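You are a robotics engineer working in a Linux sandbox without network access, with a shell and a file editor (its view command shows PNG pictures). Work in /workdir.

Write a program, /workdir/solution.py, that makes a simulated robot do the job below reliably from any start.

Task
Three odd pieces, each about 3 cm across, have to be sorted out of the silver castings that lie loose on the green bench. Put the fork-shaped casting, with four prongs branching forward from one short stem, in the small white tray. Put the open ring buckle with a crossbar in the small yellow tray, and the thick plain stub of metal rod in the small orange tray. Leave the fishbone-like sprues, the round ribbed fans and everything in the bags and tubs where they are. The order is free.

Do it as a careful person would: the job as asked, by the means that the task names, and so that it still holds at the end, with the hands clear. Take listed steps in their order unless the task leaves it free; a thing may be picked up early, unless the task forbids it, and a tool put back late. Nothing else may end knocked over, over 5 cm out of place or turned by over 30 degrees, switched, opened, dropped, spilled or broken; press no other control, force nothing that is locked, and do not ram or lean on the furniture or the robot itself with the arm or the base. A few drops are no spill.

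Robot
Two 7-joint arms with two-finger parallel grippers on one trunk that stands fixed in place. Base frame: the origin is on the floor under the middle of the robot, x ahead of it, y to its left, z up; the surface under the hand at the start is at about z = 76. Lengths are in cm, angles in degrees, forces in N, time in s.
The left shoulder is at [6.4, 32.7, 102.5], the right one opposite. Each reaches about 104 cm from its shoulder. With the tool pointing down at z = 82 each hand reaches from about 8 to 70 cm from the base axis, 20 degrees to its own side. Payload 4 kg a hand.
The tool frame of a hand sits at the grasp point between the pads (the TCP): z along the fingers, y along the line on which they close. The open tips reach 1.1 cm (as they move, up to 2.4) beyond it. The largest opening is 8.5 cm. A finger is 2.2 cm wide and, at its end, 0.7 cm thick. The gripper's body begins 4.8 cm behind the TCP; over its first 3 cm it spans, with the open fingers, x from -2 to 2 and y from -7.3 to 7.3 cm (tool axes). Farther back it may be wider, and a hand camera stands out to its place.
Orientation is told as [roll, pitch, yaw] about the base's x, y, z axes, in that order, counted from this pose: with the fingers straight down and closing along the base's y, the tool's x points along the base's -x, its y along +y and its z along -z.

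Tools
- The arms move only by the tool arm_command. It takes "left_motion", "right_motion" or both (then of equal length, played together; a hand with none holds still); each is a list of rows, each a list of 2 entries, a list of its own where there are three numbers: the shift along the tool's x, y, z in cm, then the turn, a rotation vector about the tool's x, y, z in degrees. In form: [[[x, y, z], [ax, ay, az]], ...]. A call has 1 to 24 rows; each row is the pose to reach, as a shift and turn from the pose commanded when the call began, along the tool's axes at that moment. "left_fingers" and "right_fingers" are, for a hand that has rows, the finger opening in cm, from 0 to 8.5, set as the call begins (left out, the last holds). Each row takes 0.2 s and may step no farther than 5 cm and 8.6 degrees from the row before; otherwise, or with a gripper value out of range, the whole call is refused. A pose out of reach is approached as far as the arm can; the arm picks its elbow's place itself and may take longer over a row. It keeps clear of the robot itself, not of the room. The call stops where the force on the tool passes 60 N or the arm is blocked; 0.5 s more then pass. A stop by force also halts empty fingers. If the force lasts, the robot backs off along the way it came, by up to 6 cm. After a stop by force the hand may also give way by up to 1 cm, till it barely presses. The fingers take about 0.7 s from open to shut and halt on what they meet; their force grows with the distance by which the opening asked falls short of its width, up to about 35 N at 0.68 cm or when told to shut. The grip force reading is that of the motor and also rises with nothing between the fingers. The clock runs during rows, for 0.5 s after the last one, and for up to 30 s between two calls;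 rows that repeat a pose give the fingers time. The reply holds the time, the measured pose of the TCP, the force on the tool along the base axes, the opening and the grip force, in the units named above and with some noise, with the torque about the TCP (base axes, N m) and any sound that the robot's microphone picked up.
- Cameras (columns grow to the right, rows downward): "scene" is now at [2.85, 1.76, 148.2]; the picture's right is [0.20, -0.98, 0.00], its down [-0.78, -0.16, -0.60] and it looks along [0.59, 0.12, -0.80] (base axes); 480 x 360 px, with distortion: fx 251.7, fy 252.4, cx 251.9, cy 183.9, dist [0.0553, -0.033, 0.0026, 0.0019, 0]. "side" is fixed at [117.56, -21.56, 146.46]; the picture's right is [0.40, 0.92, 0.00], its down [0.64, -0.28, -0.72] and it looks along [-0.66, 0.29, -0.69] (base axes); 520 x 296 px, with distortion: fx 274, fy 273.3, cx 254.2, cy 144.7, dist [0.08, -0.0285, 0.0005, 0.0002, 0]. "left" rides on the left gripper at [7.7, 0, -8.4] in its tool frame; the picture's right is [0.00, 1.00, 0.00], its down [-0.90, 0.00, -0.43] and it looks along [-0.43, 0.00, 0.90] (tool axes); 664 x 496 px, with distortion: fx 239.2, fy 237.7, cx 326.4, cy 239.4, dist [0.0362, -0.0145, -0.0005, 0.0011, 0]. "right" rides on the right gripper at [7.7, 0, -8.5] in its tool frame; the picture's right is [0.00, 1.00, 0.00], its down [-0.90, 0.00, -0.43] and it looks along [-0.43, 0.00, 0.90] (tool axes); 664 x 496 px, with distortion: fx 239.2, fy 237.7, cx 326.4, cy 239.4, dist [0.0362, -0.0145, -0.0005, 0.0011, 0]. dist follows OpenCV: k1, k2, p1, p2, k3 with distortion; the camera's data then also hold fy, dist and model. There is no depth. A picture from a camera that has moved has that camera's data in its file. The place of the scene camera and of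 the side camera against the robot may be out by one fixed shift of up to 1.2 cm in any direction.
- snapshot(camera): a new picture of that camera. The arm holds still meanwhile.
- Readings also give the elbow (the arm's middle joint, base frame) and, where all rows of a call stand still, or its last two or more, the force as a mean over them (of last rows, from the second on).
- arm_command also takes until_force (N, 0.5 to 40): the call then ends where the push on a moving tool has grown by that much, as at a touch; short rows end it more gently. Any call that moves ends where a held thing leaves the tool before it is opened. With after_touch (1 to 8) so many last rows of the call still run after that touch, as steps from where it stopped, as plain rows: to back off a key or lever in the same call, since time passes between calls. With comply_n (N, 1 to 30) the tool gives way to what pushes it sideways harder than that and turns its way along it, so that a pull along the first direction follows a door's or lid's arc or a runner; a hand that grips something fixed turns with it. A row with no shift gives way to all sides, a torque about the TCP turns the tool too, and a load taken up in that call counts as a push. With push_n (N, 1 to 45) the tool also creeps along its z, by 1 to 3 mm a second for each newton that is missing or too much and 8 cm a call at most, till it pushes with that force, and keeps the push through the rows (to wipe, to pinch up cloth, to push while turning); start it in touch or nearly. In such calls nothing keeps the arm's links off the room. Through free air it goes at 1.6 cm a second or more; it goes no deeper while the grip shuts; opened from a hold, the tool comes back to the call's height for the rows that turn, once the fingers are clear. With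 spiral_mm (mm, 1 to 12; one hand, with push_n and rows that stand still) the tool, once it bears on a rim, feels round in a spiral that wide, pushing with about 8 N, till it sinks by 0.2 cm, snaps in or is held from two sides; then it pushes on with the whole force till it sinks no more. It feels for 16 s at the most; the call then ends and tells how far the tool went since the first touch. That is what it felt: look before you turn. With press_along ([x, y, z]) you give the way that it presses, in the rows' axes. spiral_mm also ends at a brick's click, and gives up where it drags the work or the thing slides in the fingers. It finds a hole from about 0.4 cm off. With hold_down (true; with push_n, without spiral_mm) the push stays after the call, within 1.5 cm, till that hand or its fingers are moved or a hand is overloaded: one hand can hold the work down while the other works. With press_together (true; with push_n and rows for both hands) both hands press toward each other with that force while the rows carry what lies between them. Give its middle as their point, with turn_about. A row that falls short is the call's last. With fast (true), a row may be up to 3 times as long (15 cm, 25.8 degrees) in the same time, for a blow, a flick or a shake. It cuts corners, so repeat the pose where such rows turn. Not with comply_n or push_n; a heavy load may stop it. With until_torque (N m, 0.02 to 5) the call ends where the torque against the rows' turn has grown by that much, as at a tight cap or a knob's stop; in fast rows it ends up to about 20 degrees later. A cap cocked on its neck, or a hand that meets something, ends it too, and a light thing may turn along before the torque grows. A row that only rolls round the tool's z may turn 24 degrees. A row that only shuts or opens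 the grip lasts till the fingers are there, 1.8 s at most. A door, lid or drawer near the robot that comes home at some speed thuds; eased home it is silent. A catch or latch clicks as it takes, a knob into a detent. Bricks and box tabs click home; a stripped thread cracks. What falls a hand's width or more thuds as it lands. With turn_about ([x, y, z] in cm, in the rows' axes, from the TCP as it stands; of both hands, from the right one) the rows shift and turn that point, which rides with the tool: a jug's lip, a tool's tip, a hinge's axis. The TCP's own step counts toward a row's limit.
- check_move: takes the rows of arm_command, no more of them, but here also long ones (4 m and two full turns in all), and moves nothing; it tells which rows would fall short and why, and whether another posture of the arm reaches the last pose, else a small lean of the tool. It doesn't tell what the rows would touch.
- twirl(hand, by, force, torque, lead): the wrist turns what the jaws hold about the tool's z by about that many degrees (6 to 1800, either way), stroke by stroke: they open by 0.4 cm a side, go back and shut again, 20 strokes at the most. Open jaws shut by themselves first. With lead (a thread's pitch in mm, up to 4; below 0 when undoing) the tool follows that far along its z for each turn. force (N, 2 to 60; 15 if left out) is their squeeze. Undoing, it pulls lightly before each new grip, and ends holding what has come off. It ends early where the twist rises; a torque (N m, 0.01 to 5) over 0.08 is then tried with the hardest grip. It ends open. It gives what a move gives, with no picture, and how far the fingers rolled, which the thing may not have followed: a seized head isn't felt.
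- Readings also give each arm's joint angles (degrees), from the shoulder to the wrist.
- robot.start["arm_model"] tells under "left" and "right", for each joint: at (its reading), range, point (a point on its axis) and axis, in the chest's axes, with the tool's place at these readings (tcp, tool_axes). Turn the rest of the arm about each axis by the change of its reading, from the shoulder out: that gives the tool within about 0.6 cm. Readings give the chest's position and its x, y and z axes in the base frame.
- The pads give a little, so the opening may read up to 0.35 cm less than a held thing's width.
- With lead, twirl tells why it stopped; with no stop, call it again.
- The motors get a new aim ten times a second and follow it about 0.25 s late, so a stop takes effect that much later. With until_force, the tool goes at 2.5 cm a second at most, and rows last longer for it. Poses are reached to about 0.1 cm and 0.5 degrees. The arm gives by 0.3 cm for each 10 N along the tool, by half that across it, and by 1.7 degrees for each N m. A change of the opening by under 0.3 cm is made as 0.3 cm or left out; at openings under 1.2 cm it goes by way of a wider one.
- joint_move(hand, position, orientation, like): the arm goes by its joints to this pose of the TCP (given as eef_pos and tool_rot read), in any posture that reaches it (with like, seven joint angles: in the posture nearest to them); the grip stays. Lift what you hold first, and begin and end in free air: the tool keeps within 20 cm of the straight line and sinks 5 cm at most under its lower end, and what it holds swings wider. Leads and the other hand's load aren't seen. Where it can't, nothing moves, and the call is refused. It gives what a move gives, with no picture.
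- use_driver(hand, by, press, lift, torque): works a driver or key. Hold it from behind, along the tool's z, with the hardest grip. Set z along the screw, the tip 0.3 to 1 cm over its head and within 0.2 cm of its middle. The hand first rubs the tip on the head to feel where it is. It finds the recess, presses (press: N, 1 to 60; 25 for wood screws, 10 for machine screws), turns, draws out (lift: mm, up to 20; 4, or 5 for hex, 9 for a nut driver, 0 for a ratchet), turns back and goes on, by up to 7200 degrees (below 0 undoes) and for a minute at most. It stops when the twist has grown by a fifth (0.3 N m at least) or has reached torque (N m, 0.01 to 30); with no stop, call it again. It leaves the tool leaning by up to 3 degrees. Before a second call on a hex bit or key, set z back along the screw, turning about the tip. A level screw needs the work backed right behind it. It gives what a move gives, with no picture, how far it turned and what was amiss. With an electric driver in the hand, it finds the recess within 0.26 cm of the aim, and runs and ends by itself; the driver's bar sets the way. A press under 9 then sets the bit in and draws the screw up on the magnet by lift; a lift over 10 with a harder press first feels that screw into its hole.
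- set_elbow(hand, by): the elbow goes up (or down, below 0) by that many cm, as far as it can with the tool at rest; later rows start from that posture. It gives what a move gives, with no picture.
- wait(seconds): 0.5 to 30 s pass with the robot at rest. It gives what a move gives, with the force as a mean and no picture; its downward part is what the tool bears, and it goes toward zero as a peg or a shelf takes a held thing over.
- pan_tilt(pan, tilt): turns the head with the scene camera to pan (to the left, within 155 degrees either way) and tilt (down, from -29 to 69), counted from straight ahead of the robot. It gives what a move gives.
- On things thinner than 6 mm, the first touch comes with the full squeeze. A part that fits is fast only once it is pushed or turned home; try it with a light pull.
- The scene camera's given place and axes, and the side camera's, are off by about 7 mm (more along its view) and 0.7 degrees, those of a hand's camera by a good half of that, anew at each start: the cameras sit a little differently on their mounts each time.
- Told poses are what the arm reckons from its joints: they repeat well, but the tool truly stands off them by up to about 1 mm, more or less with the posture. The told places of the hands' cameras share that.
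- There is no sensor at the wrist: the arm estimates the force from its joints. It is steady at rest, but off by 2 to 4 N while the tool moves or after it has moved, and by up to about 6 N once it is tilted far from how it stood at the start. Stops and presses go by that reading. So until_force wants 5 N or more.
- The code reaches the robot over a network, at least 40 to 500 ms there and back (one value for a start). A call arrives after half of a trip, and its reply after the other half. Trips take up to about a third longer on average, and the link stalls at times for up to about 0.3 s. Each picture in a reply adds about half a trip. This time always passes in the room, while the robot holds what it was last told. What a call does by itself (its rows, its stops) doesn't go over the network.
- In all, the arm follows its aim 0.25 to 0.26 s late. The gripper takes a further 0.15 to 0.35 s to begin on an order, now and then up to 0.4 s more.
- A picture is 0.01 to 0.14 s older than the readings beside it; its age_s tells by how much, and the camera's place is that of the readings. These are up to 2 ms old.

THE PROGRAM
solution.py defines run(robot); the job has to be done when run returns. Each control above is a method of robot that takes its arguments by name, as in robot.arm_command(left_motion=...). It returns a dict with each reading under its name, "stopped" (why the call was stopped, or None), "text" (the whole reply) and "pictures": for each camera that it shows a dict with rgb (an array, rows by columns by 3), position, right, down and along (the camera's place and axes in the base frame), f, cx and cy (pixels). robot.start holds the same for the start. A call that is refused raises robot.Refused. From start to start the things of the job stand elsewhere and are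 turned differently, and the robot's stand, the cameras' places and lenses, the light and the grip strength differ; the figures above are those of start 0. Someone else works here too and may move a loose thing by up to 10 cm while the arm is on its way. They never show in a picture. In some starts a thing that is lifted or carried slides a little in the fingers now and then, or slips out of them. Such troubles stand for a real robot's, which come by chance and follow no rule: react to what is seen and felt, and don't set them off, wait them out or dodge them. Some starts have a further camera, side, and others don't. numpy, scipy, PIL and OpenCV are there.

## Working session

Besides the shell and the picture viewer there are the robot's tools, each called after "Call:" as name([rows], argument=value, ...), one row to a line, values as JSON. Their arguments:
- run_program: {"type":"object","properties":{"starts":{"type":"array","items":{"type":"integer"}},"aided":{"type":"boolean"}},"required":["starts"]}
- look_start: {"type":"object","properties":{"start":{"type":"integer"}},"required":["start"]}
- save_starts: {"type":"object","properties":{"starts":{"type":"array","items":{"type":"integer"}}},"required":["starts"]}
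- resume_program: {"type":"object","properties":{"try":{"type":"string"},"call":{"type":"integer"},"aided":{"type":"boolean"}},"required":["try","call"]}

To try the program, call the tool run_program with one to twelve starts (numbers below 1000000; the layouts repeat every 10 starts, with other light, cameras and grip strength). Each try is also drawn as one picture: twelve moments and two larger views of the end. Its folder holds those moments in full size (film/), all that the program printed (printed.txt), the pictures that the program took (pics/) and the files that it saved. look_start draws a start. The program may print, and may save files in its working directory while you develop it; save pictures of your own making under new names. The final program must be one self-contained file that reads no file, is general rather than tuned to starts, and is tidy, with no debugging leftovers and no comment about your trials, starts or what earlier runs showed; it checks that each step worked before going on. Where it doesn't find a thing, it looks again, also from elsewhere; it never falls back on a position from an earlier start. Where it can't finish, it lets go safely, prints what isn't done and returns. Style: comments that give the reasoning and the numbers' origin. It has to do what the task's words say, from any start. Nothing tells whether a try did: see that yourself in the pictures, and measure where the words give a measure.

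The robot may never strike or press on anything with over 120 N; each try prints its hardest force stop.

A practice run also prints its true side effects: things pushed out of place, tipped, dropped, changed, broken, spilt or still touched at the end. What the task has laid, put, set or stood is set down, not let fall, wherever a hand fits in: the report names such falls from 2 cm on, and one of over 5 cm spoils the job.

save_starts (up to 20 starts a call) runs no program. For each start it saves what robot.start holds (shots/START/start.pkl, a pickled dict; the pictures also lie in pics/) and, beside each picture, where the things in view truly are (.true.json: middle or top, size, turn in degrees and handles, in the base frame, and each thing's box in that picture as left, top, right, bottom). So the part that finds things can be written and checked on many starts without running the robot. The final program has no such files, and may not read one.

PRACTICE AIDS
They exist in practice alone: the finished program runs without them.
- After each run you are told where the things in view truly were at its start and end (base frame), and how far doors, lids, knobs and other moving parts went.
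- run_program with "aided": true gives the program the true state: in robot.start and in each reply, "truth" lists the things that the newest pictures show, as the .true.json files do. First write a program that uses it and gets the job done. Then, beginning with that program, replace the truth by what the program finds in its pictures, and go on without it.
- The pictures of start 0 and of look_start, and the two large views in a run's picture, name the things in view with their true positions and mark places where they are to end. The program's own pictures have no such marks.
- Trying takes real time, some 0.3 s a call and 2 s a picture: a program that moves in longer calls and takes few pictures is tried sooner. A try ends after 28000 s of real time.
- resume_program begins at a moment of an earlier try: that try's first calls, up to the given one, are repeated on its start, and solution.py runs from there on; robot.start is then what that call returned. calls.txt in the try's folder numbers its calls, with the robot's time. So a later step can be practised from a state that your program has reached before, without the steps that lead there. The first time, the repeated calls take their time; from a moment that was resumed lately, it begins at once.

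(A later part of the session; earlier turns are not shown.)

Call:
run_program(starts=[50,51,52,53,55,56,58,59], aided=true)

```text
start 50: the program ran to its end; ended at 338 s after 157 calls; force stops 0; side effects: none; picture: runs/012_start50/film.png
truly, at the start (base frame, cm): four-prong sprue middle [72.4, 15.4, 76.2], turned 174.0 degrees; sorting tray middle [47.0, 22.7, 77.6], turned 114.0 degrees; runner stub middle [75.5, 13.5, 76.3], turned -87.0 degrees; sorting tray middle [84.0, -8.0, 77.6], turned 0.0 degrees; ring buckle middle [74.3, 3.2, 76.2], turned -93.0 degrees; sorting tray middle [84.4, 6.9, 77.6], turned -174.0 degrees; large fan pendant middle [55.8, 38.2, 78.0], turned 80.0 degrees; large fan pendant middle [55.9, 38.3, 77.7], turned -128.0 degrees; large fan pendant middle [55.9, 38.1, 77.3], turned -91.0 degrees; large fan pendant middle [63.4, 33.5, 79.1], turned -88.0 degrees; large fan pendant middle [55.9, 38.0, 76.9], turned 47.0 degrees; large fan pendant middle [63.7, 33.7, 78.7], turned 63.0 degrees; large fan pendant middle [55.9, 38.1, 76.6], turned -52.0 degrees; large fan pendant middle [63.5, 33.9, 78.4], turned 41.0 degrees; large fan pendant middle [63.1, 33.6, 78.0], turned 131.0 degrees; large fan pendant middle [55.9, 38.2, 76.2], turned 61.0 degrees
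truly, at the end (base frame, cm): four-prong sprue middle [47.1, 22.7, 76.4], turned 146.0 degrees; sorting tray middle [47.0, 22.7, 77.6], turned 114.0 degrees; runner stub middle [84.5, -7.7, 76.6], turned 5.0 degrees; sorting tray middle [84.0, -8.0, 77.6], turned 0.0 degrees; ring buckle middle [84.2, 7.1, 76.4], turned -87.0 degrees; sorting tray middle [84.5, 6.9, 77.6], turned -174.0 degrees; stud sprue middle [46.4, -36.5, 76.9], turned 62.0 degrees; stud sprue middle [46.4, -37.5, 76.6], turned -78.0 degrees; stud sprue middle [46.2, -37.3, 76.2], turned 123.0 degrees; stud sprue middle [45.1, -33.7, 76.9], turned -114.0 degrees; stud sprue middle [45.1, -34.4, 76.6], turned -78.0 degrees; stud sprue middle [45.7, -34.2, 76.2], turned -64.0 degrees; flat plastic pouch middle [49.1, -35.3, 76.9]; large fan pendant middle [55.9, 47.0, 78.8], turned -92.0 degrees; large fan pendant middle [56.1, 46.8, 78.4], turned 160.0 degrees; stud sprue middle [51.7, -35.8, 77.2], turned 160.0 degrees
  survey w[ 46.8  22.8 114. ] y[84.5  7.   6. ] o[84. -8.  0.] rod [75.4 13.6 94. ] ring[ 74.3   3.3 266. ] fork[ 72.4  15.5 174. ]
  t46 ring buckle left turn 0 [ 74.3   3.3 266. ] [-4.  8.] 0 0.0
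ring buckle: DROPPED at [76.2  5.  80.2] edge 1.9
  t102 rod stub left turn 115 [75.3 13.6 94. ] [-61.   2.] 0 0.0
rod stub: DROPPED at [75.8 -4.1 80.7] edge 1.7
  t139 rod stub right turn 115 [ 75.9  -4.  148. ] [-7. 10.] 0 -0.5
rod stub: set down in the orange tray
  t176 fork left turn 0 [ 72.2  15.5 174. ] [-96. -20.] 0 0.0
fork: DROPPED at [60.8 17.6 80.2] edge 6.3
  t214 fork left turn 0 [ 60.6  17.8 146. ] [-124.  -22.] 0 0.0
fork: set down in the white tray
  t246 ring buckle left turn 0 [ 76.5   5.  262. ] [-8. 10.] 0 -1.5
ring buckle: set down in the yellow tray
  survey w[ 46.8  22.8 114. ] y[84.5  7.   6. ] o[84. -8.  0.] rod [84.6 -7.7  6. ] ring[ 84.4   7.3 272. ] fork[ 46.8  22.7 146. ]
rod stub: is in the orange tray
ring buckle: is in the yellow tray
fork: is in the white tray
real 640 in calls 532 calls 158

start 51: the program ran to its end; ended at 609 s after 234 calls; force stops 0; side effects: none; picture: runs/012_start51/film.png
truly, at the start (base frame, cm): four-prong sprue middle [69.7, -8.4, 76.2], turned -168.0 degrees; sorting tray middle [39.9, 20.7, 77.6], turned -66.0 degrees; runner stub middle [73.6, 13.1, 76.3], turned 95.0 degrees; sorting tray middle [79.0, -8.0, 77.6], turned 0.0 degrees; ring buckle middle [69.5, 4.9, 76.2], turned 175.0 degrees; sorting tray middle [81.0, 6.0, 77.6], turned -90.0 degrees; large fan pendant middle [50.8, 38.2, 78.0], turned 80.0 degrees; large fan pendant middle [58.4, 33.5, 79.1], turned -88.0 degrees; large fan pendant middle [50.9, 38.3, 77.7], turned -128.0 degrees; large fan pendant middle [50.9, 38.1, 77.3], turned -91.0 degrees; large fan pendant middle [58.8, 33.7, 78.7], turned 63.0 degrees; large fan pendant middle [58.5, 33.9, 78.4], turned 41.0 degrees; large fan pendant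 middle [50.9, 38.0, 76.9], turned 47.0 degrees; large fan pendant middle [58.2, 33.6, 78.0], turned 131.0 degrees; short hoop sprue middle [45.8, -16.5, 77.4], turned -51.0 degrees; large fan pendant middle [50.9, 38.1, 76.6], turned -52.0 degrees
truly, at the end (base frame, cm): four-prong sprue middle [47.4, 17.8, 76.2], turned 98.0 degrees; sorting tray middle [39.9, 20.7, 77.6], turned -66.0 degrees; runner stub middle [78.9, -8.3, 76.6], turned 178.0 degrees; sorting tray middle [79.0, -8.0, 77.6], turned 0.0 degrees; ring buckle middle [80.9, 6.0, 76.4], turned 99.0 degrees; sorting tray middle [81.6, 6.1, 77.6], turned -88.0 degrees; stud sprue middle [41.4, -36.5, 76.9], turned 62.0 degrees; stud sprue middle [41.4, -37.5, 76.6], turned -78.0 degrees; stud sprue middle [41.2, -37.3, 76.2], turned 123.0 degrees; large fan pendant middle [50.9, 46.9, 78.8], turned -92.0 degrees; stud sprue middle [40.1, -33.7, 76.9], turned -114.0 degrees; large fan pendant middle [51.1, 46.8, 78.4], turned 160.0 degrees; stud sprue middle [40.1, -34.4, 76.6], turned -78.0 degrees; large fan pendant middle [51.0, 46.9, 78.0], turned -9.0 degrees; flat plastic pouch middle [44.1, -35.3, 76.9]; stud sprue middle [40.7, -34.2, 76.2], turned -64.0 degrees
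  survey w[ 39.8  20.8 114. ] y[81.   6.2 90. ] o[79. -8.  0.] rod [73.7 13.3 94. ] ring[ 69.6   5.1 176. ] fork[ 69.8  -8.4 191. ]
  t60 ring buckle left turn 0 [ 69.6   5.1 176. ] [86.  0.] 0 0.0
ring buckle: DROPPED at [75.4  6.2 80.4] edge 1.1
  t124 rod stub left turn 90 [73.7 13.2 94. ] [-86.   8.] 0 0.0
rod stub: DROPPED at [73.1 -2.1 80.5] edge 1.7
  t164 fork right turn 90 [ 69.7  -8.6 193. ] [13.  0.] 0 0.0
fork: DROPPED at [47.5 17.8 80.6] edge 1.4
  t219 rod stub left turn 65 [ 72.9  -2.1 154. ] [-51.  10.] 0 -0.5
rod stub: it does not lie as it did
  t242 ring buckle left turn 0 [75.7  6.  96. ] [6. 8.] 0 -1.5
ring buckle: it does not lie as it did
  t258 rod stub right turn 90 [ 67.    4.7 154. ] [-26.   2.] 0 0.0
rod stub: set down in the orange tray
  t301 ring buckle right turn 0 [75.6  5.9 99. ] [ 9. 18.] 0 -2.0
ring buckle: set down in the yellow tray
  survey w[ 39.5  20.8 114. ] y[81.5  6.2 90. ] o[79.  -7.8  0. ] rod [79.  -8.3 -2. ] ring[81.2  6.4 98. ]
  survey w[ 39.8  20.8 114. ] y[81.5  6.2 90. ] o[79.2 -8.   0. ] rod [79.2 -8.2 -2. ] ring[81.3  6.2 99. ]
  survey w[ 39.8  20.8 114. ] y[81.5  6.2 90. ] o[79. -8.  0.] rod [79.1 -8.2 -2. ] ring[81.2  6.4 98. ]
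  survey w[ 39.8  21.  114. ] y[81.5  6.2 90. ] o[79.  -7.8  0. ] rod [78.9 -8.2 -2. ] ring[81.3  6.5 99. ]
rod stub: is in the orange tray
ring buckle: is in the yellow tray
fork: NOT DONE, is not seen in the white tray
real 902 in calls 752 calls 235

start 52: the program ran to its end; ended at 316 s after 161 calls; force stops 0; side effects: none; picture: runs/012_start52/film.png
truly, at the start (base frame, cm): four-prong sprue middle [64.4, 0.3, 76.2], turned 89.0 degrees; sorting tray middle [36.7, 12.1, 77.6], turned -119.0 degrees; runner stub middle [64.0, -13.7, 76.3], turned 109.0 degrees; sorting tray middle [74.0, -18.0, 77.6], turned 0.0 degrees; ring buckle middle [68.6, -1.4, 76.2], turned 113.0 degrees; sorting tray middle [76.0, -4.0, 77.6], turned -90.0 degrees; stud sprue middle [47.2, -18.9, 77.6], turned 101.0 degrees; bud sprue middle [49.2, -22.9, 77.2], turned 149.0 degrees; hoop sprue middle [43.3, -22.6, 77.7], turned -30.0 degrees; hoop sprue middle [47.7, -21.3, 76.9], turned -177.0 degrees; bud sprue middle [45.4, -22.5, 76.9], turned 92.0 degrees; short hoop sprue middle [48.9, -18.3, 77.1], turned 4.0 degrees; long stud sprue middle [47.7, -27.0, 76.9], turned 74.0 degrees; long stud sprue middle [41.7, -21.2, 77.7], turned -162.0 degrees; hoop sprue middle [51.0, -24.0, 76.6], turned -138.0 degrees; bud sprue middle [47.6, -23.7, 76.5], turned -25.0 degrees
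truly, at the end (base frame, cm): sorting tray middle [36.7, 12.1, 77.6], turned -119.0 degrees; runner stub middle [73.7, -17.5, 76.6], turned -160.0 degrees; sorting tray middle [74.0, -18.0, 77.6], turned 0.0 degrees; ring buckle middle [75.7, -3.6, 76.4], turned 83.0 degrees; sorting tray middle [76.0, -4.0, 77.6], turned -90.0 degrees; stud sprue middle [36.4, -46.5, 76.9], turned 62.0 degrees; stud sprue middle [35.1, -43.7, 76.9], turned -114.0 degrees; stud sprue middle [35.1, -44.4, 76.6], turned -78.0 degrees; flat plastic pouch middle [39.1, -45.3, 76.9]; stud sprue middle [36.4, -47.5, 76.6], turned -78.0 degrees; stud sprue middle [40.9, -43.2, 77.2], turned 25.0 degrees; stud sprue middle [41.7, -45.8, 77.2], turned 160.0 degrees; stud sprue middle [36.2, -47.3, 76.2], turned 123.0 degrees; stud sprue middle [35.7, -44.2, 76.2], turned -64.0 degrees; stud sprue middle [41.2, -44.4, 76.8], turned -136.0 degrees; stud sprue middle [42.2, -46.4, 76.8], turned 166.0 degrees
  survey w[36.8 12.  60. ] y[75.8 -4.  90. ] o[ 74.  -17.8   0. ] rod [ 63.9 -13.5 109. ] ring[ 68.6  -1.3 111. ] fork[64.3  0.3 88. ]
  t41 fork left turn 0 [64.3  0.3 88. ] [-2.  0.] 0 0.0
fork: DROPPED at [45.9  7.8 80.1] edge 5.5
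  t104 rod stub right turn 90 [ 63.9 -13.5 109. ] [109. -10.] 0 0.0
rod stub: DROPPED at [ 66.1 -14.4  80.2] edge 1.4
  t136 ring buckle right turn 0 [ 68.4  -1.3 111. ] [21.  2.] 0 0.0
ring buckle: DROPPED at [69.3 -1.  80.2] edge 1.7
  t163 fork left turn 0 [ 46.1   7.9 336. ] [-114.   -2.] 0 0.0
fork: set down in the white tray
  t200 ring buckle left turn 0 [ 69.1  -0.9 107. ] [17.  0.] 0.7 0.0
ring buckle: set down in the yellow tray
  t226 rod stub right turn 0 [ 65.8 -14.4 109. ] [19.  0.] 0.7 -0.5
rod stub: set down in the orange tray
  survey w[36.8 12.2 60. ] y[75.8 -4.  90. ] o[ 73.8 -17.8   0. ] rod [ 73.5 -17.3  19. ] ring[75.6 -3.6 84. ] fork[37.  12.2 71. ]
rod stub: is in the orange tray
ring buckle: is in the yellow tray
fork: is in the white tray
real 685 in calls 561 calls 162

start 53: the program ran to its end; ended at 344 s after 161 calls; force stops 0; side effects: none; picture: runs/012_start53/film.png
truly, at the start (base frame, cm): four-prong sprue middle [72.5, 9.2, 76.2], turned -79.0 degrees; sorting tray middle [42.3, 17.8, 77.6], turned 11.0 degrees; runner stub middle [70.6, 0.2, 76.3], turned -18.0 degrees; sorting tray middle [79.0, -13.0, 77.6], turned 0.0 degrees; ring buckle middle [69.6, -4.3, 76.2], turned -170.0 degrees; sorting tray middle [81.0, 1.0, 77.6], turned -90.0 degrees; large fan pendant middle [58.4, 28.5, 79.1], turned -88.0 degrees; large fan pendant middle [50.8, 33.2, 78.0], turned 80.0 degrees; large fan pendant middle [58.7, 28.7, 78.7], turned 63.0 degrees; large fan pendant middle [50.9, 33.3, 77.7], turned -128.0 degrees; large fan pendant middle [58.5, 28.9, 78.4], turned 41.0 degrees; large fan pendant middle [58.1, 28.6, 78.0], turned 131.0 degrees; large fan pendant middle [50.9, 33.1, 77.3],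 turned -91.0 degrees; large fan pendant middle [62.3, 31.0, 80.2], turned 123.0 degrees; large fan pendant middle [50.9, 33.0, 76.9], turned 47.0 degrees; large fan pendant middle [58.5, 28.8, 77.6], turned -84.0 degrees
truly, at the end (base frame, cm): four-prong sprue middle [42.6, 16.7, 76.4], turned -106.0 degrees; sorting tray middle [42.3, 17.8, 77.6], turned 11.0 degrees; runner stub middle [79.0, -12.8, 76.6], turned 4.0 degrees; sorting tray middle [79.0, -13.0, 77.6], turned 0.0 degrees; ring buckle middle [80.6, 1.0, 76.4], turned 92.0 degrees; sorting tray middle [81.1, 1.0, 77.6], turned -89.0 degrees; stud sprue middle [41.4, -41.5, 76.9], turned 62.0 degrees; stud sprue middle [41.4, -42.5, 76.6], turned -78.0 degrees; stud sprue middle [40.1, -38.7, 76.9], turned -114.0 degrees; stud sprue middle [40.1, -39.4, 76.6], turned -78.0 degrees; stud sprue middle [41.2, -42.3, 76.2], turned 123.0 degrees; flat plastic pouch middle [44.1, -40.3, 76.9]; stud sprue middle [40.7, -39.2, 76.2], turned -64.0 degrees; stud sprue middle [46.7, -40.8, 77.2], turned 160.0 degrees; stud sprue middle [45.9, -38.2, 77.2], turned 25.0 degrees; large fan pendant middle [50.9, 42.0, 78.8], turned -92.0 degrees
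  survey w[42.2 17.8 12. ] y[81.  1. 90.] o[ 78.8 -13.    0. ] rod [ 70.5   0.2 161. ] ring[ 69.6  -4.3 189. ] fork[ 72.4   9.3 281. ]
  t46 rod stub right turn 90 [ 70.5   0.2 161. ] [-19.   4.] 0 0.0
rod stub: DROPPED at [74.1 -8.1 80.5] edge 0.4
  t107 fork left turn 90 [ 72.4   9.3 281. ] [-79.   0.] 0 0.0
fork: DROPPED at [60.7 11.4 80.4] edge 10.2
  t146 ring buckle right turn 90 [ 69.7  -4.3 189. ] [9. 0.] 0.35 0.0
ring buckle: stopped in row 5 (right hand): the held thing left the tool; the commanded po
  t177 ring buckle left turn 0 [ 68.2  -2.6 103. ] [13.  2.] 0 0.0
ring buckle: set down in the yellow tray
  t214 rod stub right turn 90 [74.5 -5.   4. ] [4. 6.] 0 0.0
rod stub: set down in the orange tray
  t249 fork left turn 90 [ 60.8  11.8 242. ] [-118.  -16.] 0 0.0
fork: set down in the white tray
  survey w[42.2 17.8  9. ] y[81.  1. 90.] o[ 79. -13.   0.] rod [ 79.  -12.9   4. ] ring[80.6  0.9 94. ] fork[ 42.6  16.8 257. ]
rod stub: is in the orange tray
ring buckle: is in the yellow tray
fork: is in the white tray
real 769 in calls 650 calls 162

start 55: the program ran to its end; ended at 479 s after 222 calls; force stops 0; side effects: none; picture: runs/012_start55/film.png
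truly, at the start (base frame, cm): four-prong sprue middle [67.7, 4.9, 76.2], turned -7.0 degrees; sorting tray middle [42.0, 13.2, 77.6], turned -102.0 degrees; runner stub middle [67.3, -4.0, 76.3], turned -92.0 degrees; sorting tray middle [79.0, -18.0, 77.6], turned 0.0 degrees; ring buckle middle [70.0, -12.0, 76.2], turned -90.0 degrees; sorting tray middle [77.7, -2.5, 77.6], turned -116.0 degrees; large fan pendant middle [58.4, 23.5, 79.1], turned -88.0 degrees; large fan pendant middle [58.8, 23.7, 78.7], turned 63.0 degrees; large fan pendant middle [58.5, 23.9, 78.4], turned 41.0 degrees; large fan pendant middle [58.2, 23.6, 78.0], turned 131.0 degrees; large fan pendant middle [62.3, 26.0, 80.2], turned 123.0 degrees; large fan pendant middle [58.5, 23.8, 77.6], turned -84.0 degrees; large fan pendant middle [58.4, 23.6, 77.3], turned 103.0 degrees; large fan pendant middle [58.5, 23.7, 76.9], turned 0.0 degrees; large fan pendant middle [50.8, 28.2, 78.0], turned 80.0 degrees; large fan pendant middle [58.6, 23.8, 76.6], turned 161.0 degrees
truly, at the end (base frame, cm): sorting tray middle [42.0, 13.2, 77.6], turned -102.0 degrees; runner stub middle [71.7, -14.6, 77.6], turned -59.0 degrees; sorting tray middle [79.0, -18.0, 77.6], turned 0.0 degrees; ring buckle middle [77.4, -2.5, 76.4], turned 86.0 degrees; sorting tray middle [77.7, -2.5, 77.6], turned -116.0 degrees; stud sprue middle [40.1, -43.7, 76.9], turned -114.0 degrees; stud sprue middle [41.4, -46.5, 76.9], turned 62.0 degrees; stud sprue middle [40.1, -44.4, 76.6], turned -78.0 degrees; stud sprue middle [41.4, -47.5, 76.6], turned -78.0 degrees; stud sprue middle [40.7, -44.2, 76.2], turned -64.0 degrees; stud sprue middle [41.2, -47.3, 76.2], turned 123.0 degrees; flat plastic pouch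 middle [44.1, -45.3, 76.9]; stud sprue middle [45.9, -43.2, 77.2], turned 25.0 degrees; stud sprue middle [46.7, -45.8, 77.2], turned 160.0 degrees; stud sprue middle [46.2, -44.4, 76.8], turned -136.0 degrees; stud sprue middle [47.2, -46.4, 76.8], turned 166.0 degrees
  survey w[42.  13.2 78. ] y[77.5 -2.8 63. ] o[ 78.8 -18.    0. ] rod [67.1 -4.  88. ] ring[ 69.8 -12.2 270. ] fork[67.5  4.8 -6. ]
  t40 ring buckle right turn 0 [ 69.8 -12.2 270. ] [0. 8.] 0 0.0
ring buckle: DROPPED at [71.3 -8.  80. ] edge 1.0
  t100 rod stub right turn 90 [67.1 -3.9 88. ] [-92.  12.] 0 0.0
rod stub: DROPPED at [ 71.9 -14.7  80.2] edge 0.3
  t133 fork left turn 0 [67.5  4.8 -6. ] [-96.  -4.] 0 0.0
fork: stopped in row 4 (left hand): the held thing left the tool; the commanded pose is no
  t166 ring buckle right turn 0 [ 69.7  -9.2 197. ] [-73.   0.] -0.7 0.0
ring buckle: set down in the yellow tray
  survey w[42. 13. 78.] y[77.5 -2.5 63. ] o[ 78.8 -18.    0. ] ring[77.3 -2.7 84. ] fork[ 63.3   5.3 349. ]
  t246 fork left turn 0 [ 63.3   5.3 349. ] [-101.   -8.] 0 0.0
fork: the left hand fell short of its pose
  survey w[42.  13.2 78. ] y[77.5 -2.5 63. ] o[ 78.8 -18.    0. ] ring[77.3 -2.6 84. ] fork[ 63.3   5.4 349. ]
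  t313 fork right turn 0 [ 63.3   5.4 349. ] [-101.  -18.] 0 0.0
fork: set down in the white tray
  survey w[42.  13.2 78. ] y[77.5 -2.8 63. ] o[ 78.8 -18.    0. ] ring[ 77.3  -2.5 264. ] fork[42.1 13.1 75. ]
  survey w[42. 13. 78.] y[77.5 -2.8 63. ] o[ 78.8 -18.    0. ] ring[77.3 -2.7 83. ] fork[42. 13. 73.]
rod stub: NOT DONE, is not seen in the orange tray
ring buckle: is in the yellow tray
fork: is in the white tray
real 1001 in calls 853 calls 223

start 56: the program ran to its end; ended at 333 s after 157 calls; force stops 0; side effects: none; picture: runs/012_start56/film.png
truly, at the start (base frame, cm): four-prong sprue middle [62.4, 4.9, 76.2], turned -161.0 degrees; sorting tray middle [41.8, 15.6, 77.6], turned -179.0 degrees; runner stub middle [63.0, -1.0, 76.3], turned -90.0 degrees; sorting tray middle [74.0, -13.0, 77.6], turned 0.0 degrees; ring buckle middle [68.6, -5.7, 76.2], turned -143.0 degrees; sorting tray middle [74.2, 3.7, 77.6], turned 7.0 degrees; large fan pendant middle [53.4, 28.5, 79.1], turned -88.0 degrees; large fan pendant middle [53.8, 28.7, 78.7], turned 63.0 degrees; large fan pendant middle [57.3, 31.0, 80.2], turned 123.0 degrees; large fan pendant middle [53.5, 28.9, 78.4], turned 41.0 degrees; large fan pendant middle [53.2, 28.6, 78.0], turned 131.0 degrees; large fan pendant middle [53.5, 28.8, 77.6], turned -84.0 degrees; large fan pendant middle [53.4, 28.6, 77.3], turned 103.0 degrees; large fan pendant middle [53.5, 28.7, 76.9], turned 0.0 degrees; large fan pendant middle [53.6, 28.8, 76.6], turned 161.0 degrees; large fan pendant middle [60.5, 33.5, 80.6], turned 30.0 degrees
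truly, at the end (base frame, cm): sorting tray middle [41.8, 15.6, 77.6], turned -179.0 degrees; runner stub middle [73.9, -13.1, 76.6], turned 18.0 degrees; sorting tray middle [74.0, -13.0, 77.6], turned 0.0 degrees; ring buckle middle [74.2, 3.8, 76.4], turned -84.0 degrees; sorting tray middle [74.2, 3.7, 77.6], turned 7.0 degrees; stud sprue middle [36.4, -41.5, 76.9], turned 62.0 degrees; stud sprue middle [36.4, -42.5, 76.6], turned -78.0 degrees; large fan pendant middle [45.8, 41.9, 78.8], turned -92.0 degrees; stud sprue middle [35.1, -38.7, 76.9], turned -114.0 degrees; flat plastic pouch middle [39.1, -40.3, 76.9]; stud sprue middle [36.2, -42.3, 76.2], turned 123.0 degrees; stud sprue middle [35.1, -39.4, 76.6], turned -78.0 degrees; stud sprue middle [41.7, -40.8, 77.2], turned 160.0 degrees; large fan pendant middle [46.0, 41.8, 78.4], turned 160.0 degrees; stud sprue middle [40.9, -38.2, 77.2], turned 25.0 degrees; stud sprue middle [35.7, -39.2, 76.2], turned -64.0 degrees
  survey w[41.8 15.5  0. ] y[74.2  3.8  6. ] o[ 73.8 -12.8   0. ] rod [62.9 -1.  90. ] ring[ 68.6  -5.7 216. ] fork[ 62.4   4.9 197. ]
  t44 rod stub right turn 90 [62.9 -1.  90. ] [90.  0.] 0 0.0
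rod stub: DROPPED at [ 65.7 -10.2  80.2] edge 1.6
  t108 fork left turn 90 [ 62.5   5.1 197. ] [17.  0.] 0 0.0
fork: DROPPED at [50.  12.9 80.6] edge 1.5
  t148 rod stub right turn 0 [ 65.7 -10.1  90. ] [-0.  0.] 0.7 0.0
rod stub: set down in the orange tray
  t184 ring buckle right turn 0 [ 68.7  -5.8 212. ] [122.   0.] -0.35 0.0
ring buckle: stopped in row 5 (right hand): the held thing left the tool; the commanded po
  t206 ring buckle right turn 0 [ 68.7  -5.3 218. ] [-52.   0.] 0.35 0.0
ring buckle: set down in the yellow tray
  t234 fork left turn 0 [50.  13.1 90. ] [ 0. 18.] 0 1.0
fork: set down in the white tray
  survey w[41.8 15.5  0. ] y[74.2  3.8  6. ] o[ 74.  -12.8   0. ] rod [ 73.8 -13.1  19. ] ring[ 74.3   3.8 276. ] fork[ 43.4  14.5 172. ]
rod stub: is in the orange tray
ring buckle: is in the yellow tray
fork: is in the white tray
real 863 in calls 750 calls 158

start 58: the program ran to its end; ended at 344 s after 173 calls; force stops 0; side effects: none; picture: runs/012_start58/film.png
truly, at the start (base frame, cm): four-prong sprue middle [73.1, -2.2, 76.2], turned -108.0 degrees; sorting tray middle [47.7, 15.3, 77.6], turned -84.0 degrees; runner stub middle [79.5, 9.3, 76.3], turned -92.0 degrees; sorting tray middle [84.0, -13.0, 77.6], turned 0.0 degrees; ring buckle middle [84.9, 9.5, 76.2], turned 55.0 degrees; sorting tray middle [85.9, -1.9, 77.6], turned -176.0 degrees; short hoop sprue middle [50.8, -21.5, 77.4], turned -51.0 degrees; hoop sprue middle [50.7, -19.1, 77.1], turned -97.0 degrees; short hoop sprue middle [48.7, -18.1, 76.6], turned 12.0 degrees; long stud sprue middle [51.7, -16.2, 77.7], turned -162.0 degrees; short hoop sprue middle [48.3, -22.7, 76.2], turned -120.0 degrees; hoop sprue middle [53.3, -17.6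, 77.7], turned -30.0 degrees; bud sprue middle [45.1, -12.3, 76.5], turned 31.0 degrees; hoop sprue middle [49.5, -23.4, 76.5], turned -126.0 degrees; short hoop sprue middle [48.1, -12.4, 76.8], turned -175.0 degrees; long stud sprue middle [50.7, -19.2, 76.5], turned 111.0 degrees
truly, at the end (base frame, cm): sorting tray middle [47.7, 15.3, 77.6], turned -84.0 degrees; runner stub middle [80.9, -13.1, 76.6], turned -92.0 degrees; sorting tray middle [84.0, -13.0, 77.6], turned 0.0 degrees; ring buckle middle [76.0, -2.2, 76.4], turned 112.0 degrees; sorting tray middle [76.0, -2.4, 77.6], turned -177.0 degrees; stud sprue middle [46.4, -41.5, 76.9], turned 62.0 degrees; stud sprue middle [45.1, -38.7, 76.9], turned -114.0 degrees; stud sprue middle [46.4, -42.5, 76.6], turned -78.0 degrees; stud sprue middle [45.1, -39.4, 76.6], turned -78.0 degrees; stud sprue middle [46.2, -42.3, 76.2], turned 123.0 degrees; stud sprue middle [45.7, -39.2, 76.2], turned -64.0 degrees; flat plastic pouch middle [49.1, -40.3, 76.9]; stud sprue middle [50.9, -38.2, 77.2], turned 25.0 degrees; stud sprue middle [51.7, -40.8, 77.2], turned 160.0 degrees; stud sprue middle [51.2, -39.3, 76.8], turned -136.0 degrees; stud sprue middle [52.2, -41.4, 76.8], turned 166.0 degrees
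  survey w[47.8 15.2 96. ] y[85.8 -2.   0. ] o[ 83.8 -13.    0. ] rod [79.4  9.2 88. ] ring[84.8  9.6 56. ] fork[ 73.   -2.1 251. ]
  t48 fork right turn 0 [ 73.   -2.1 251. ] [-19.   8.] 0 0.0
fork: stopped in row 9 (right hand): the held thing left the tool; the commanded pose is n
  t111 fork right turn 0 [ 72.8  -1.8 294. ] [24.  6.] 0 0.0
fork: set down in the white tray
  t145 rod stub right turn 65 [79.3  9.3 88. ] [63. 40.] 0 0.0
rod stub: DROPPED at [76.3 -9.9 80.5] edge 0.9
  t176 rod stub right turn 0 [76.2 -9.8 71. ] [-19.   6.] 0 -1.0
rod stub: set down in the orange tray
  t203 ring buckle left turn 0 [84.8  9.6 53. ] [-37.  22.] 0 0.0
ring buckle: DROPPED at [83.8  3.8 80.2] edge 1.4
  t234 ring buckle left turn 90 [ 83.7   8.1 159. ] [-21.  20.] 0 0.0
ring buckle: stopped in row 4 (left hand): the held thing left the tool; the commanded pos
  t255 ring buckle left turn 90 [ 83.8   8.  171. ] [-9. 20.] 0 0.0
ring buckle: set down in the yellow tray
  survey w[47.8 15.2 96. ] y[76.  -2.5  0. ] o[ 83.8 -13.    0. ] rod [ 80.9 -13.2  88. ] ring[ 76.1  -2.2 111. ] fork[ 47.3  13.5 270. ]
rod stub: is in the orange tray
ring buckle: is in the yellow tray
fork: is in the white tray
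real 786 in calls 675 calls 174

start 59: the program ran to its end; ended at 367 s after 174 calls; force stops 0; side effects: none; picture: runs/012_start59/film.png
truly, at the start (base frame, cm): four-prong sprue middle [76.1, 9.4, 76.2], turned 47.0 degrees; sorting tray middle [46.6, 14.1, 77.6], turned -95.0 degrees; runner stub middle [78.2, 6.7, 76.3], turned 4.0 degrees; sorting tray middle [84.0, -13.0, 77.6], turned 0.0 degrees; ring buckle middle [72.7, 0.4, 76.2], turned -103.0 degrees; sorting tray middle [86.0, 1.0, 77.6], turned -90.0 degrees; long stud sprue middle [51.7, -16.2, 77.7], turned -162.0 degrees; hoop sprue middle [53.3, -17.6, 77.7], turned -30.0 degrees; stud sprue middle [57.2, -13.9, 77.6], turned 101.0 degrees; hoop sprue middle [50.7, -19.1, 77.1], turned -97.0 degrees; short hoop sprue middle [51.9, -10.9, 77.1], turned 99.0 degrees; stud sprue middle [52.6, -12.0, 76.7], turned -103.0 degrees; stud sprue middle [55.7, -12.7, 76.9], turned -1.0 degrees; bud sprue middle [55.4, -17.5, 76.9], turned 92.0 degrees; hoop sprue middle [53.3, -15.9, 76.6], turned 112.0 degrees; short hoop sprue middle [50.8, -21.5, 77.4], turned -51.0 degrees
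truly, at the end (base frame, cm): sorting tray middle [46.6, 14.1, 77.6], turned -95.0 degrees; runner stub middle [84.2, -12.8, 76.6], turned 6.0 degrees; sorting tray middle [85.7, -13.1, 77.6], turned -8.0 degrees; ring buckle middle [87.9, 0.8, 76.4], turned -96.0 degrees; sorting tray middle [86.8, 0.9, 77.6], turned -94.0 degrees; stud sprue middle [46.4, -41.5, 76.9], turned 62.0 degrees; stud sprue middle [45.1, -38.7, 76.9], turned -114.0 degrees; stud sprue middle [46.4, -42.5, 76.6], turned -78.0 degrees; stud sprue middle [45.1, -39.4, 76.6], turned -78.0 degrees; stud sprue middle [46.2, -42.3, 76.2], turned 123.0 degrees; stud sprue middle [45.7, -39.2, 76.2], turned -64.0 degrees; flat plastic pouch middle [49.1, -40.3, 76.9]; stud sprue middle [50.9, -38.2, 77.2], turned 25.0 degrees; stud sprue middle [51.7, -40.8, 77.2], turned 160.0 degrees; stud sprue middle [51.2, -39.4, 76.8], turned -136.0 degrees; stud sprue middle [52.2, -41.4, 76.8], turned 166.0 degrees
  survey w[46.5 14.  87. ] y[86.  1. 90.] o[ 84. -13.   0.] rod [78.1  6.7  4. ] ring[ 72.8   0.4 257. ] fork[76.   9.3 47. ]
  t45 ring buckle left turn 0 [ 72.8   0.4 257. ] [-13.   8.] 0 0.0
ring buckle: DROPPED at [81.   1.5 80.4] edge 0.5
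  t101 rod stub right turn 90 [78.   6.6  4. ] [ 4. 24.] 0 0.0
rod stub: DROPPED at [78.8 -7.7 80.2] edge 0.8
  t143 fork left turn 90 [76.   9.5 47. ] [-133.  -14.] 0 0.0
fork: DROPPED at [59.7 13.5 80.2] edge 8.7
  t187 fork left turn 90 [59.7 13.7 62. ] [-118.   -6.] 0 0.0
fork: set down in the white tray
  t223 rod stub right turn 90 [78.6 -7.3  6. ] [ 6. 12.] 0 -3.0
rod stub: set down in the orange tray
  t259 ring buckle left turn 0 [80.9  2.8 84. ] [-6. 20.] 0 -2.0
ring buckle: it does not lie as it did
  t276 ring buckle right turn 0 [80.8  2.5 84. ] [-6. 26.] 0 -2.0
ring buckle: set down in the yellow tray
  survey w[46.5 14.  90. ] y[86.8  0.8 90. ] o[ 85.8 -13.2 171. ] rod [ 84.2 -12.8   6. ] ring[88.1  0.9 88. ] fork[ 46.5  12.3 169. ]
rod stub: is in the orange tray
ring buckle: is in the yellow tray
fork: is in the white tray
real 825 in calls 710 calls 175
```

```bash
cd /workdir && ls && cat build.sh && cat src/a_model.py src/b_view.py
```

```text
build.sh
cache.py
cal.pkl
data.py
dev.py
drop.py
exp1.py
exp2.py
exp3.py
exp4.py
feat.pkl
found.pkl
grips.py
lab.py
logwrap.py
m1.py
m2.py
obs.pkl
pic.py
pics
ref.pkl
runs
shots
show.py
solution.py
src
src_v1
start0
t1.py
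t10.py
t11.py
t12.py
t13.py
t14.py
t15.py
t16.py
t17.py
t18.py
t19.py
t2.py
t20.py
t21.py
t22.py
t23.pkl
t23.py
t24.py
t25.py
t26.py
t27.py
t3.py
t4.py
t5.py
t6.py
t7.py
t8.py
t9.py
view
#!/bin/sh
cd /workdir
python - "$1" <<'P'
import sys
parts=[open(f'src/{f}.py').read().strip('\n') for f in ('a_model','b_view','c_find','d_plan','e_job')]
s='\n\n\n'.join(parts)+'\n'
if sys.argv[1]=='drop': s+=open('drop.py').read()
if sys.argv[1] in('dev','drop'): s+=open('dev.py').read()+open('logwrap.py').read()
open('solution.py','w').write(s)
P
python -c "import solution" && wc -l solution.py
"""Sort three odd castings into three trays.

The hand cameras survey the bench and are calibrated from their own pictures.
The pieces are found by their shapes, the trays by colour and outline, and the
free space by where bare bench shows through.  Each piece is then pinched at the
fingertips, carried low over bare bench, set down in its tray and looked at again.

Units: cm, degrees, N.  A hand's pose is (x, y, z, heading, pitch): heading is the
azimuth of its camera's side, pitch the lean of the fingers toward the heading.
"""
import contextlib
import functools
import itertools
from dataclasses import dataclass, replace

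import cv2
import numpy as np
from scipy import ndimage, optimize, sparse
from scipy.sparse import csgraph
from scipy.spatial import distance
from scipy.spatial.transform import Rotation

# ---------------------------------------------------------------- the robot

BENCH = 76.0                                # height of the bench top, as told
HANDS = ("left", "right")
AREA_MIDDLE, AREA_HALF = (65.0, 0.0), (40.0, 45.0)   # the part of the bench that the hands reach
SHOULDER = {"left": np.array([6.0, 33.0, 102.5]), "right": np.array([6.0, -33.0, 102.5])}
WRIST = 31.0                                # wrist centre behind the TCP (arm model)
REACH = 71.5                                # shoulder to wrist, 2 cm short of a straight arm
TOOL_AT_ZERO = np.diag([-1.0, 1.0, -1.0])   # tool axes at roll = pitch = yaw = 0
PAD = 1.1                                   # half the width of a finger
OPEN = 8.5


def tool_axes(pose):
    """Tool axes (as columns) of one pose or of an array of poses."""
    pose = np.asarray(pose, float)
    angles = pose[..., 3:5].reshape(-1, 2) * [1, -1]
    axes = Rotation.from_euler("ZY", angles, degrees=True).as_matrix() * [1, -1, -1]
    return axes.reshape(pose.shape[:-1] + (3, 3))


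def tool_frame(readings, hand):
    """The measured place and axes of a hand."""
    turn = Rotation.from_euler("xyz", readings[hand + "_tool_rot"], degrees=True)
    return np.array(readings[hand + "_eef_pos"], float), turn.as_matrix() @ TOOL_AT_ZERO


def in_base(pose, points):
    """Points given in the tool frame, in the base frame, for one pose or many."""
    pose = np.asarray(pose, float)
    return points @ np.swapaxes(tool_axes(pose), -1, -2) + pose[..., None, :3]


def turned(xy, degrees):
    c, s = np.cos(np.radians(degrees)), np.sin(np.radians(degrees))
    return np.asarray(xy, float) @ np.array([[c, s], [-s, c]])


def wrapped(degrees, period=360):
    return (degrees + period / 2) % period - period / 2


def fingertip(opening):
    """How far the tips reach beyond the TCP.  They swing on 5.75 cm links, which
    gives the told 1.1 cm when open and 2.4 cm when shut."""
    return np.sqrt(5.75 ** 2 - (opening / 2 - 0.57) ** 2) - 3.3


def gripper_boxes(opening):
    """The hand as boxes (low corner, high corner) in the tool frame; the pads come first."""
    tip, half = fingertip(opening), opening / 2
    left = [((-PAD, half, tip - 3.8), (PAD, half + 0.75, tip)),
            ((-PAD, half + 0.7, tip - 5.5), (PAD, half + 1.4, tip - 1.6)),
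            ((-1.4, half, -5.5), (1.4, half + 3.2, tip - 3.9)),
            ((-2.0, 0.0, -7.8), (2.0, 7.3, -4.8))]
    boxes = []
    for low, high in left:
        boxes += [(low, high), ((low[0], -high[1], low[2]), (high[0], -low[1], high[2]))]
    boxes += [((-4.2, -4.2, -18.0), (4.2, 4.2, -7.8)),       # body
              ((4.0, -2.5, -12.0), (10.3, 2.5, -7.3))]       # camera
    return np.array(boxes)


def box_points(low, high, spacing):
    """Points on the faces of a box."""
    counts = [int(np.ceil((b - a) / spacing)) + 1 for a, b in zip(low, high)]
    points = np.array(list(itertools.product(*map(np.linspace, low, high, counts))))
    return points[(np.isclose(points, low) | np.isclose(points, high)).any(axis=1)]


# ---------------------------------------------------------------- pictures

class View:
    """A picture of a hand camera with its geometry."""

    def __init__(self, hand, picture, readings):
        self.hand = hand
        self.rgb = np.ascontiguousarray(picture["rgb"], np.uint8)
        self.lens = np.array([[picture["f"], 0, picture["cx"]],
                              [0, picture.get("fy", picture["f"]), picture["cy"]], [0, 0, 1]])
        self.dist = np.array(picture.get("dist", [0] * 5), float)
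        u, _, v = np.linalg.svd(np.array([picture[k] for k in ("right", "down", "along")], float).T)
        self.told = np.array(picture["position"], float), u @ v
        self.tool = tool_frame(readings, hand)
        self.opening = readings[hand + "_grip_width"]
        self.mount(np.zeros(6))
        self.clear = self.uncovered()
        self.tone = self.bare = None

    def adopt(self, error, bench_colour):
        """Apply the camera's calibration.  Colours are kept as logarithms relative to the
        bench's, which takes out the colour cast and the exposure."""
        self.mount(error)
        self.clear = self.uncovered()
        tone = np.log(cv2.GaussianBlur(self.rgb.astype(np.float32), (0, 0), 0.7) + 4) - bench_colour
        red, green, blue = tone.transpose(2, 0, 1)
        # Film over the bench is redder than the bench by 0.3, silver by 0.6.
        greenish = self.clear & (red - green < 0.2) & (np.abs(blue - green) < 0.22)
        self.tone = tone - (np.median(green[greenish]) if greenish.sum() > 5000 else 0)
        self.bare = greenish & (self.tone[..., 1] < 0.33)

    def mount(self, error):
        """Let the camera's mount be off by a shift and a turn in the camera's own axes."""
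        position, axes = self.told
        self.position = position + axes @ error[:3]
        self.axes = axes @ Rotation.from_rotvec(error[3:], degrees=True).as_matrix()

    def from_tool(self, points):
        return points @ self.tool[1].T + self.tool[0]

    def uncovered(self):
        """The pixels that the hand itself leaves clear."""
        covered = np.zeros(self.rgb.shape[:2], np.uint8)
        for low, high in gripper_boxes(self.opening)[:-2]:
            outline = self.project(self.from_tool(box_points(low - 0.1, high + 0.1, 2.0)))
            cv2.fillConvexPoly(covered, cv2.convexHull(outline.astype(np.int32)), 1)
        return covered == 0

    def project(self, points):
        local = (points - self.position) @ self.axes
        depth = np.maximum(local[..., 2], 1e-3)
        x, y = local[..., 0] / depth, local[..., 1] / depth
        r2 = np.minimum(x * x + y * y, 4)       # past the picture's corner the polynomial folds back
        k1, k2, p1, p2, k3 = self.dist
        gain = 1 + r2 * (k1 + r2 * (k2 + r2 * k3))
        u = x * gain + 2 * p1 * x * y + p2 * (r2 + 2 * x * x)
        v = y * gain + 2 * p2 * x * y + p1 * (r2 + 2 * y * y)
        return np.clip(np.stack([u, v], -1) * np.diag(self.lens)[:2] + self.lens[:2, 2], -9999, 9999)

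    def sample(self, image, points):
        """The image's values where an array of points appears; zero outside the picture."""
        uv = self.project(points).astype(np.float32)
        rows = uv.reshape(uv.shape[0], -1, 2)
        values = cv2.remap(image.astype(np.float32), rows[..., 0], rows[..., 1], cv2.INTER_LINEAR)
        return values.reshape(uv.shape[:-1] + image.shape[2:])


def plane(centre, half, step, z):
    """A level grid of points round a centre; axis 0 runs along x, axis 1 along y."""
    nx, ny = np.round(np.broadcast_to(half, 2) / step).astype(int)
    x, y = np.meshgrid(np.arange(-nx, nx + 1) * step, np.arange(-ny, ny + 1) * step, indexing="ij")
    return np.stack([x + centre[0], y + centre[1], np.full(x.shape, float(z))], -1)


def matched_lines(views):
    """For each pair of views, the sight lines (in camera axes) to the features that both show."""
    grid = plane(AREA_MIDDLE, AREA_HALF, 0.1, BENCH + 0.5)
    sift, features = cv2.SIFT_create(1500), {}
    for view in views:
        # Seen from above, a feature looks the same in every picture.
        top = view.sample(cv2.cvtColor(view.rgb, cv2.COLOR_RGB2GRAY), grid).astype(np.uint8)
        mask = cv2.erode((view.sample(view.clear, grid) > 0.99).astype(np.uint8), np.ones((13, 13)))
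        keys, looks = sift.detectAndCompute(top, mask)
        if len(keys) > 5:
            # OpenCV's keypoints lie a quarter of a pixel too far right and down.
            places = grid[0, 0] + 0.1 * np.array([[k.pt[1] - 0.25, k.pt[0] - 0.25, 0] for k in keys])
            lines = (places - view.position) @ view.axes
            features[view] = places, looks, lines / np.linalg.norm(lines, axis=1, keepdims=True)
    pairs = []
    for one, two in itertools.combinations(features, 2):
        (places1, looks1, lines1), (places2, looks2, lines2) = features[one], features[two]
        near = (distance.cdist(places1, places2) < 3.5).astype(np.uint8)
        matches = [(m[0].queryIdx, m[0].trainIdx) for m in cv2.BFMatcher().knnMatch(looks1, looks2, 2, near)
                   if len(m) == 2 and m[0].distance < min(250, 0.7 * m[1].distance)]
        if len(matches) > 5:
            i, j = np.array(matches).T
            pairs.append((one, two, lines1[i], lines2[j]))
    return pairs


def fingertip_misses(views):
    """By how many pixels the two fingertips miss their modelled places in one hand's pictures.
    Summed over the pictures, the fingers' edges stand out from the changing background."""
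    edges = 0
    for view in views:
        smooth = cv2.GaussianBlur(np.sqrt(view.rgb.astype(np.float32)), (0, 0), 0.8)
        edges += np.minimum([np.linalg.norm(cv2.Sobel(smooth, -1, *d), axis=2) for d in ((1, 0), (0, 1))], 8)
    view, misses = views[0], []
    tip, half = fingertip(view.opening), view.opening / 2
    front = PAD - 0.26                          # the tip's corners look rounded
    outline = np.array([[(front, half + 0.1, tip), (front, half + 0.65, tip)],
                        [(front - 0.2, half, tip), (0.2 - front, half, tip)]])
    shifts = plane((0, 0), 12, 0.25, 0)[..., :2]
    for side in (-1, 1):
        score = 0
        for start, end in view.project(view.from_tool(outline * [1, side, 1])):
            normal = np.abs(end - start)[::-1] / np.linalg.norm(end - start)
            across = np.tensordot(normal, edges, 1).astype(np.float32)
            for pixel in np.linspace(start, end, 12):
                score += cv2.remap(across, (shifts + pixel).astype(np.float32), None, cv2.INTER_CUBIC)
        misses.append(shifts.reshape(-1, 2)[score.argmax()])
    return np.array(misses)


def calibrate(views):
    """Each hand camera sits some millimetres off its told place, too much for a 2 mm wire.
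    Find the mount errors with which sight lines to the same feature meet, and correct
    the views by them."""
    pairs = matched_lines(views)

    def mount_all(errors):
        for view in views:
            view.mount(errors.reshape(2, 6)[HANDS.index(view.hand)])

    def misses(errors):
        mount_all(errors)
        out = [errors / 0.4]                    # the told size of the errors, cm and degrees
        for one, two, a, b in pairs:
            a, b, base = a @ one.axes.T, b @ two.axes.T, two.position - one.position
            across_a, across_b, normal = np.cross(base, a), np.cross(base, b), np.cross(a, b)
            angle = (across_a * b).sum(1) / np.sqrt((across_a ** 2 + across_b ** 2).sum(1))
            height = one.position[2] + a[:, 2] * (across_b * normal).sum(1) / (normal ** 2).sum(1)
            # The arm's 1 mm makes 0.003 rad.  Angles say little about depth, but most
            # features belong to loose castings and so lie some 5 mm over the bench.
            out += [angle / 0.003, (height - BENCH - 0.5) / 0.8]
        return np.concatenate(out)

    errors = optimize.least_squares(misses, np.zeros(12), loss="soft_l1", ftol=1e-4).x.reshape(2, 6)
    mount_all(errors)
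    # What counts in the end is where a piece lies against the fingers, so shift each
    # camera by the last millimetre or two till its own fingertips appear in place.
    for hand, error in zip(HANDS, errors):
        own = [view for view in views if view.hand == hand and view.opening > OPEN - 0.1]
        depth = (own[0].from_tool(np.array([PAD, 0, fingertip(OPEN)])) - own[0].position) @ own[0].axes[:, 2]
        error[:2] -= fingertip_misses(own).mean(axis=0) * depth / own[0].lens[0, 0]
    mount_all(errors)
    return dict(zip(HANDS, errors))


def bench_colour(views):
    """The bench's colour in one camera: it is the greenest third of the work area,
    but for a little that is bluer still."""
    grid = plane(AREA_MIDDLE, AREA_HALF, 1.0, BENCH)
    colours = np.log(np.concatenate([v.sample(v.rgb, grid)[v.sample(v.clear, grid) > 0.99] for v in views]) + 4)
    greenness = colours @ [-2, 1, 1]
    low, high = np.percentile(greenness, [70, 90])
    return np.median(colours[(greenness >= low) & (greenness <= high)], axis=0)
```

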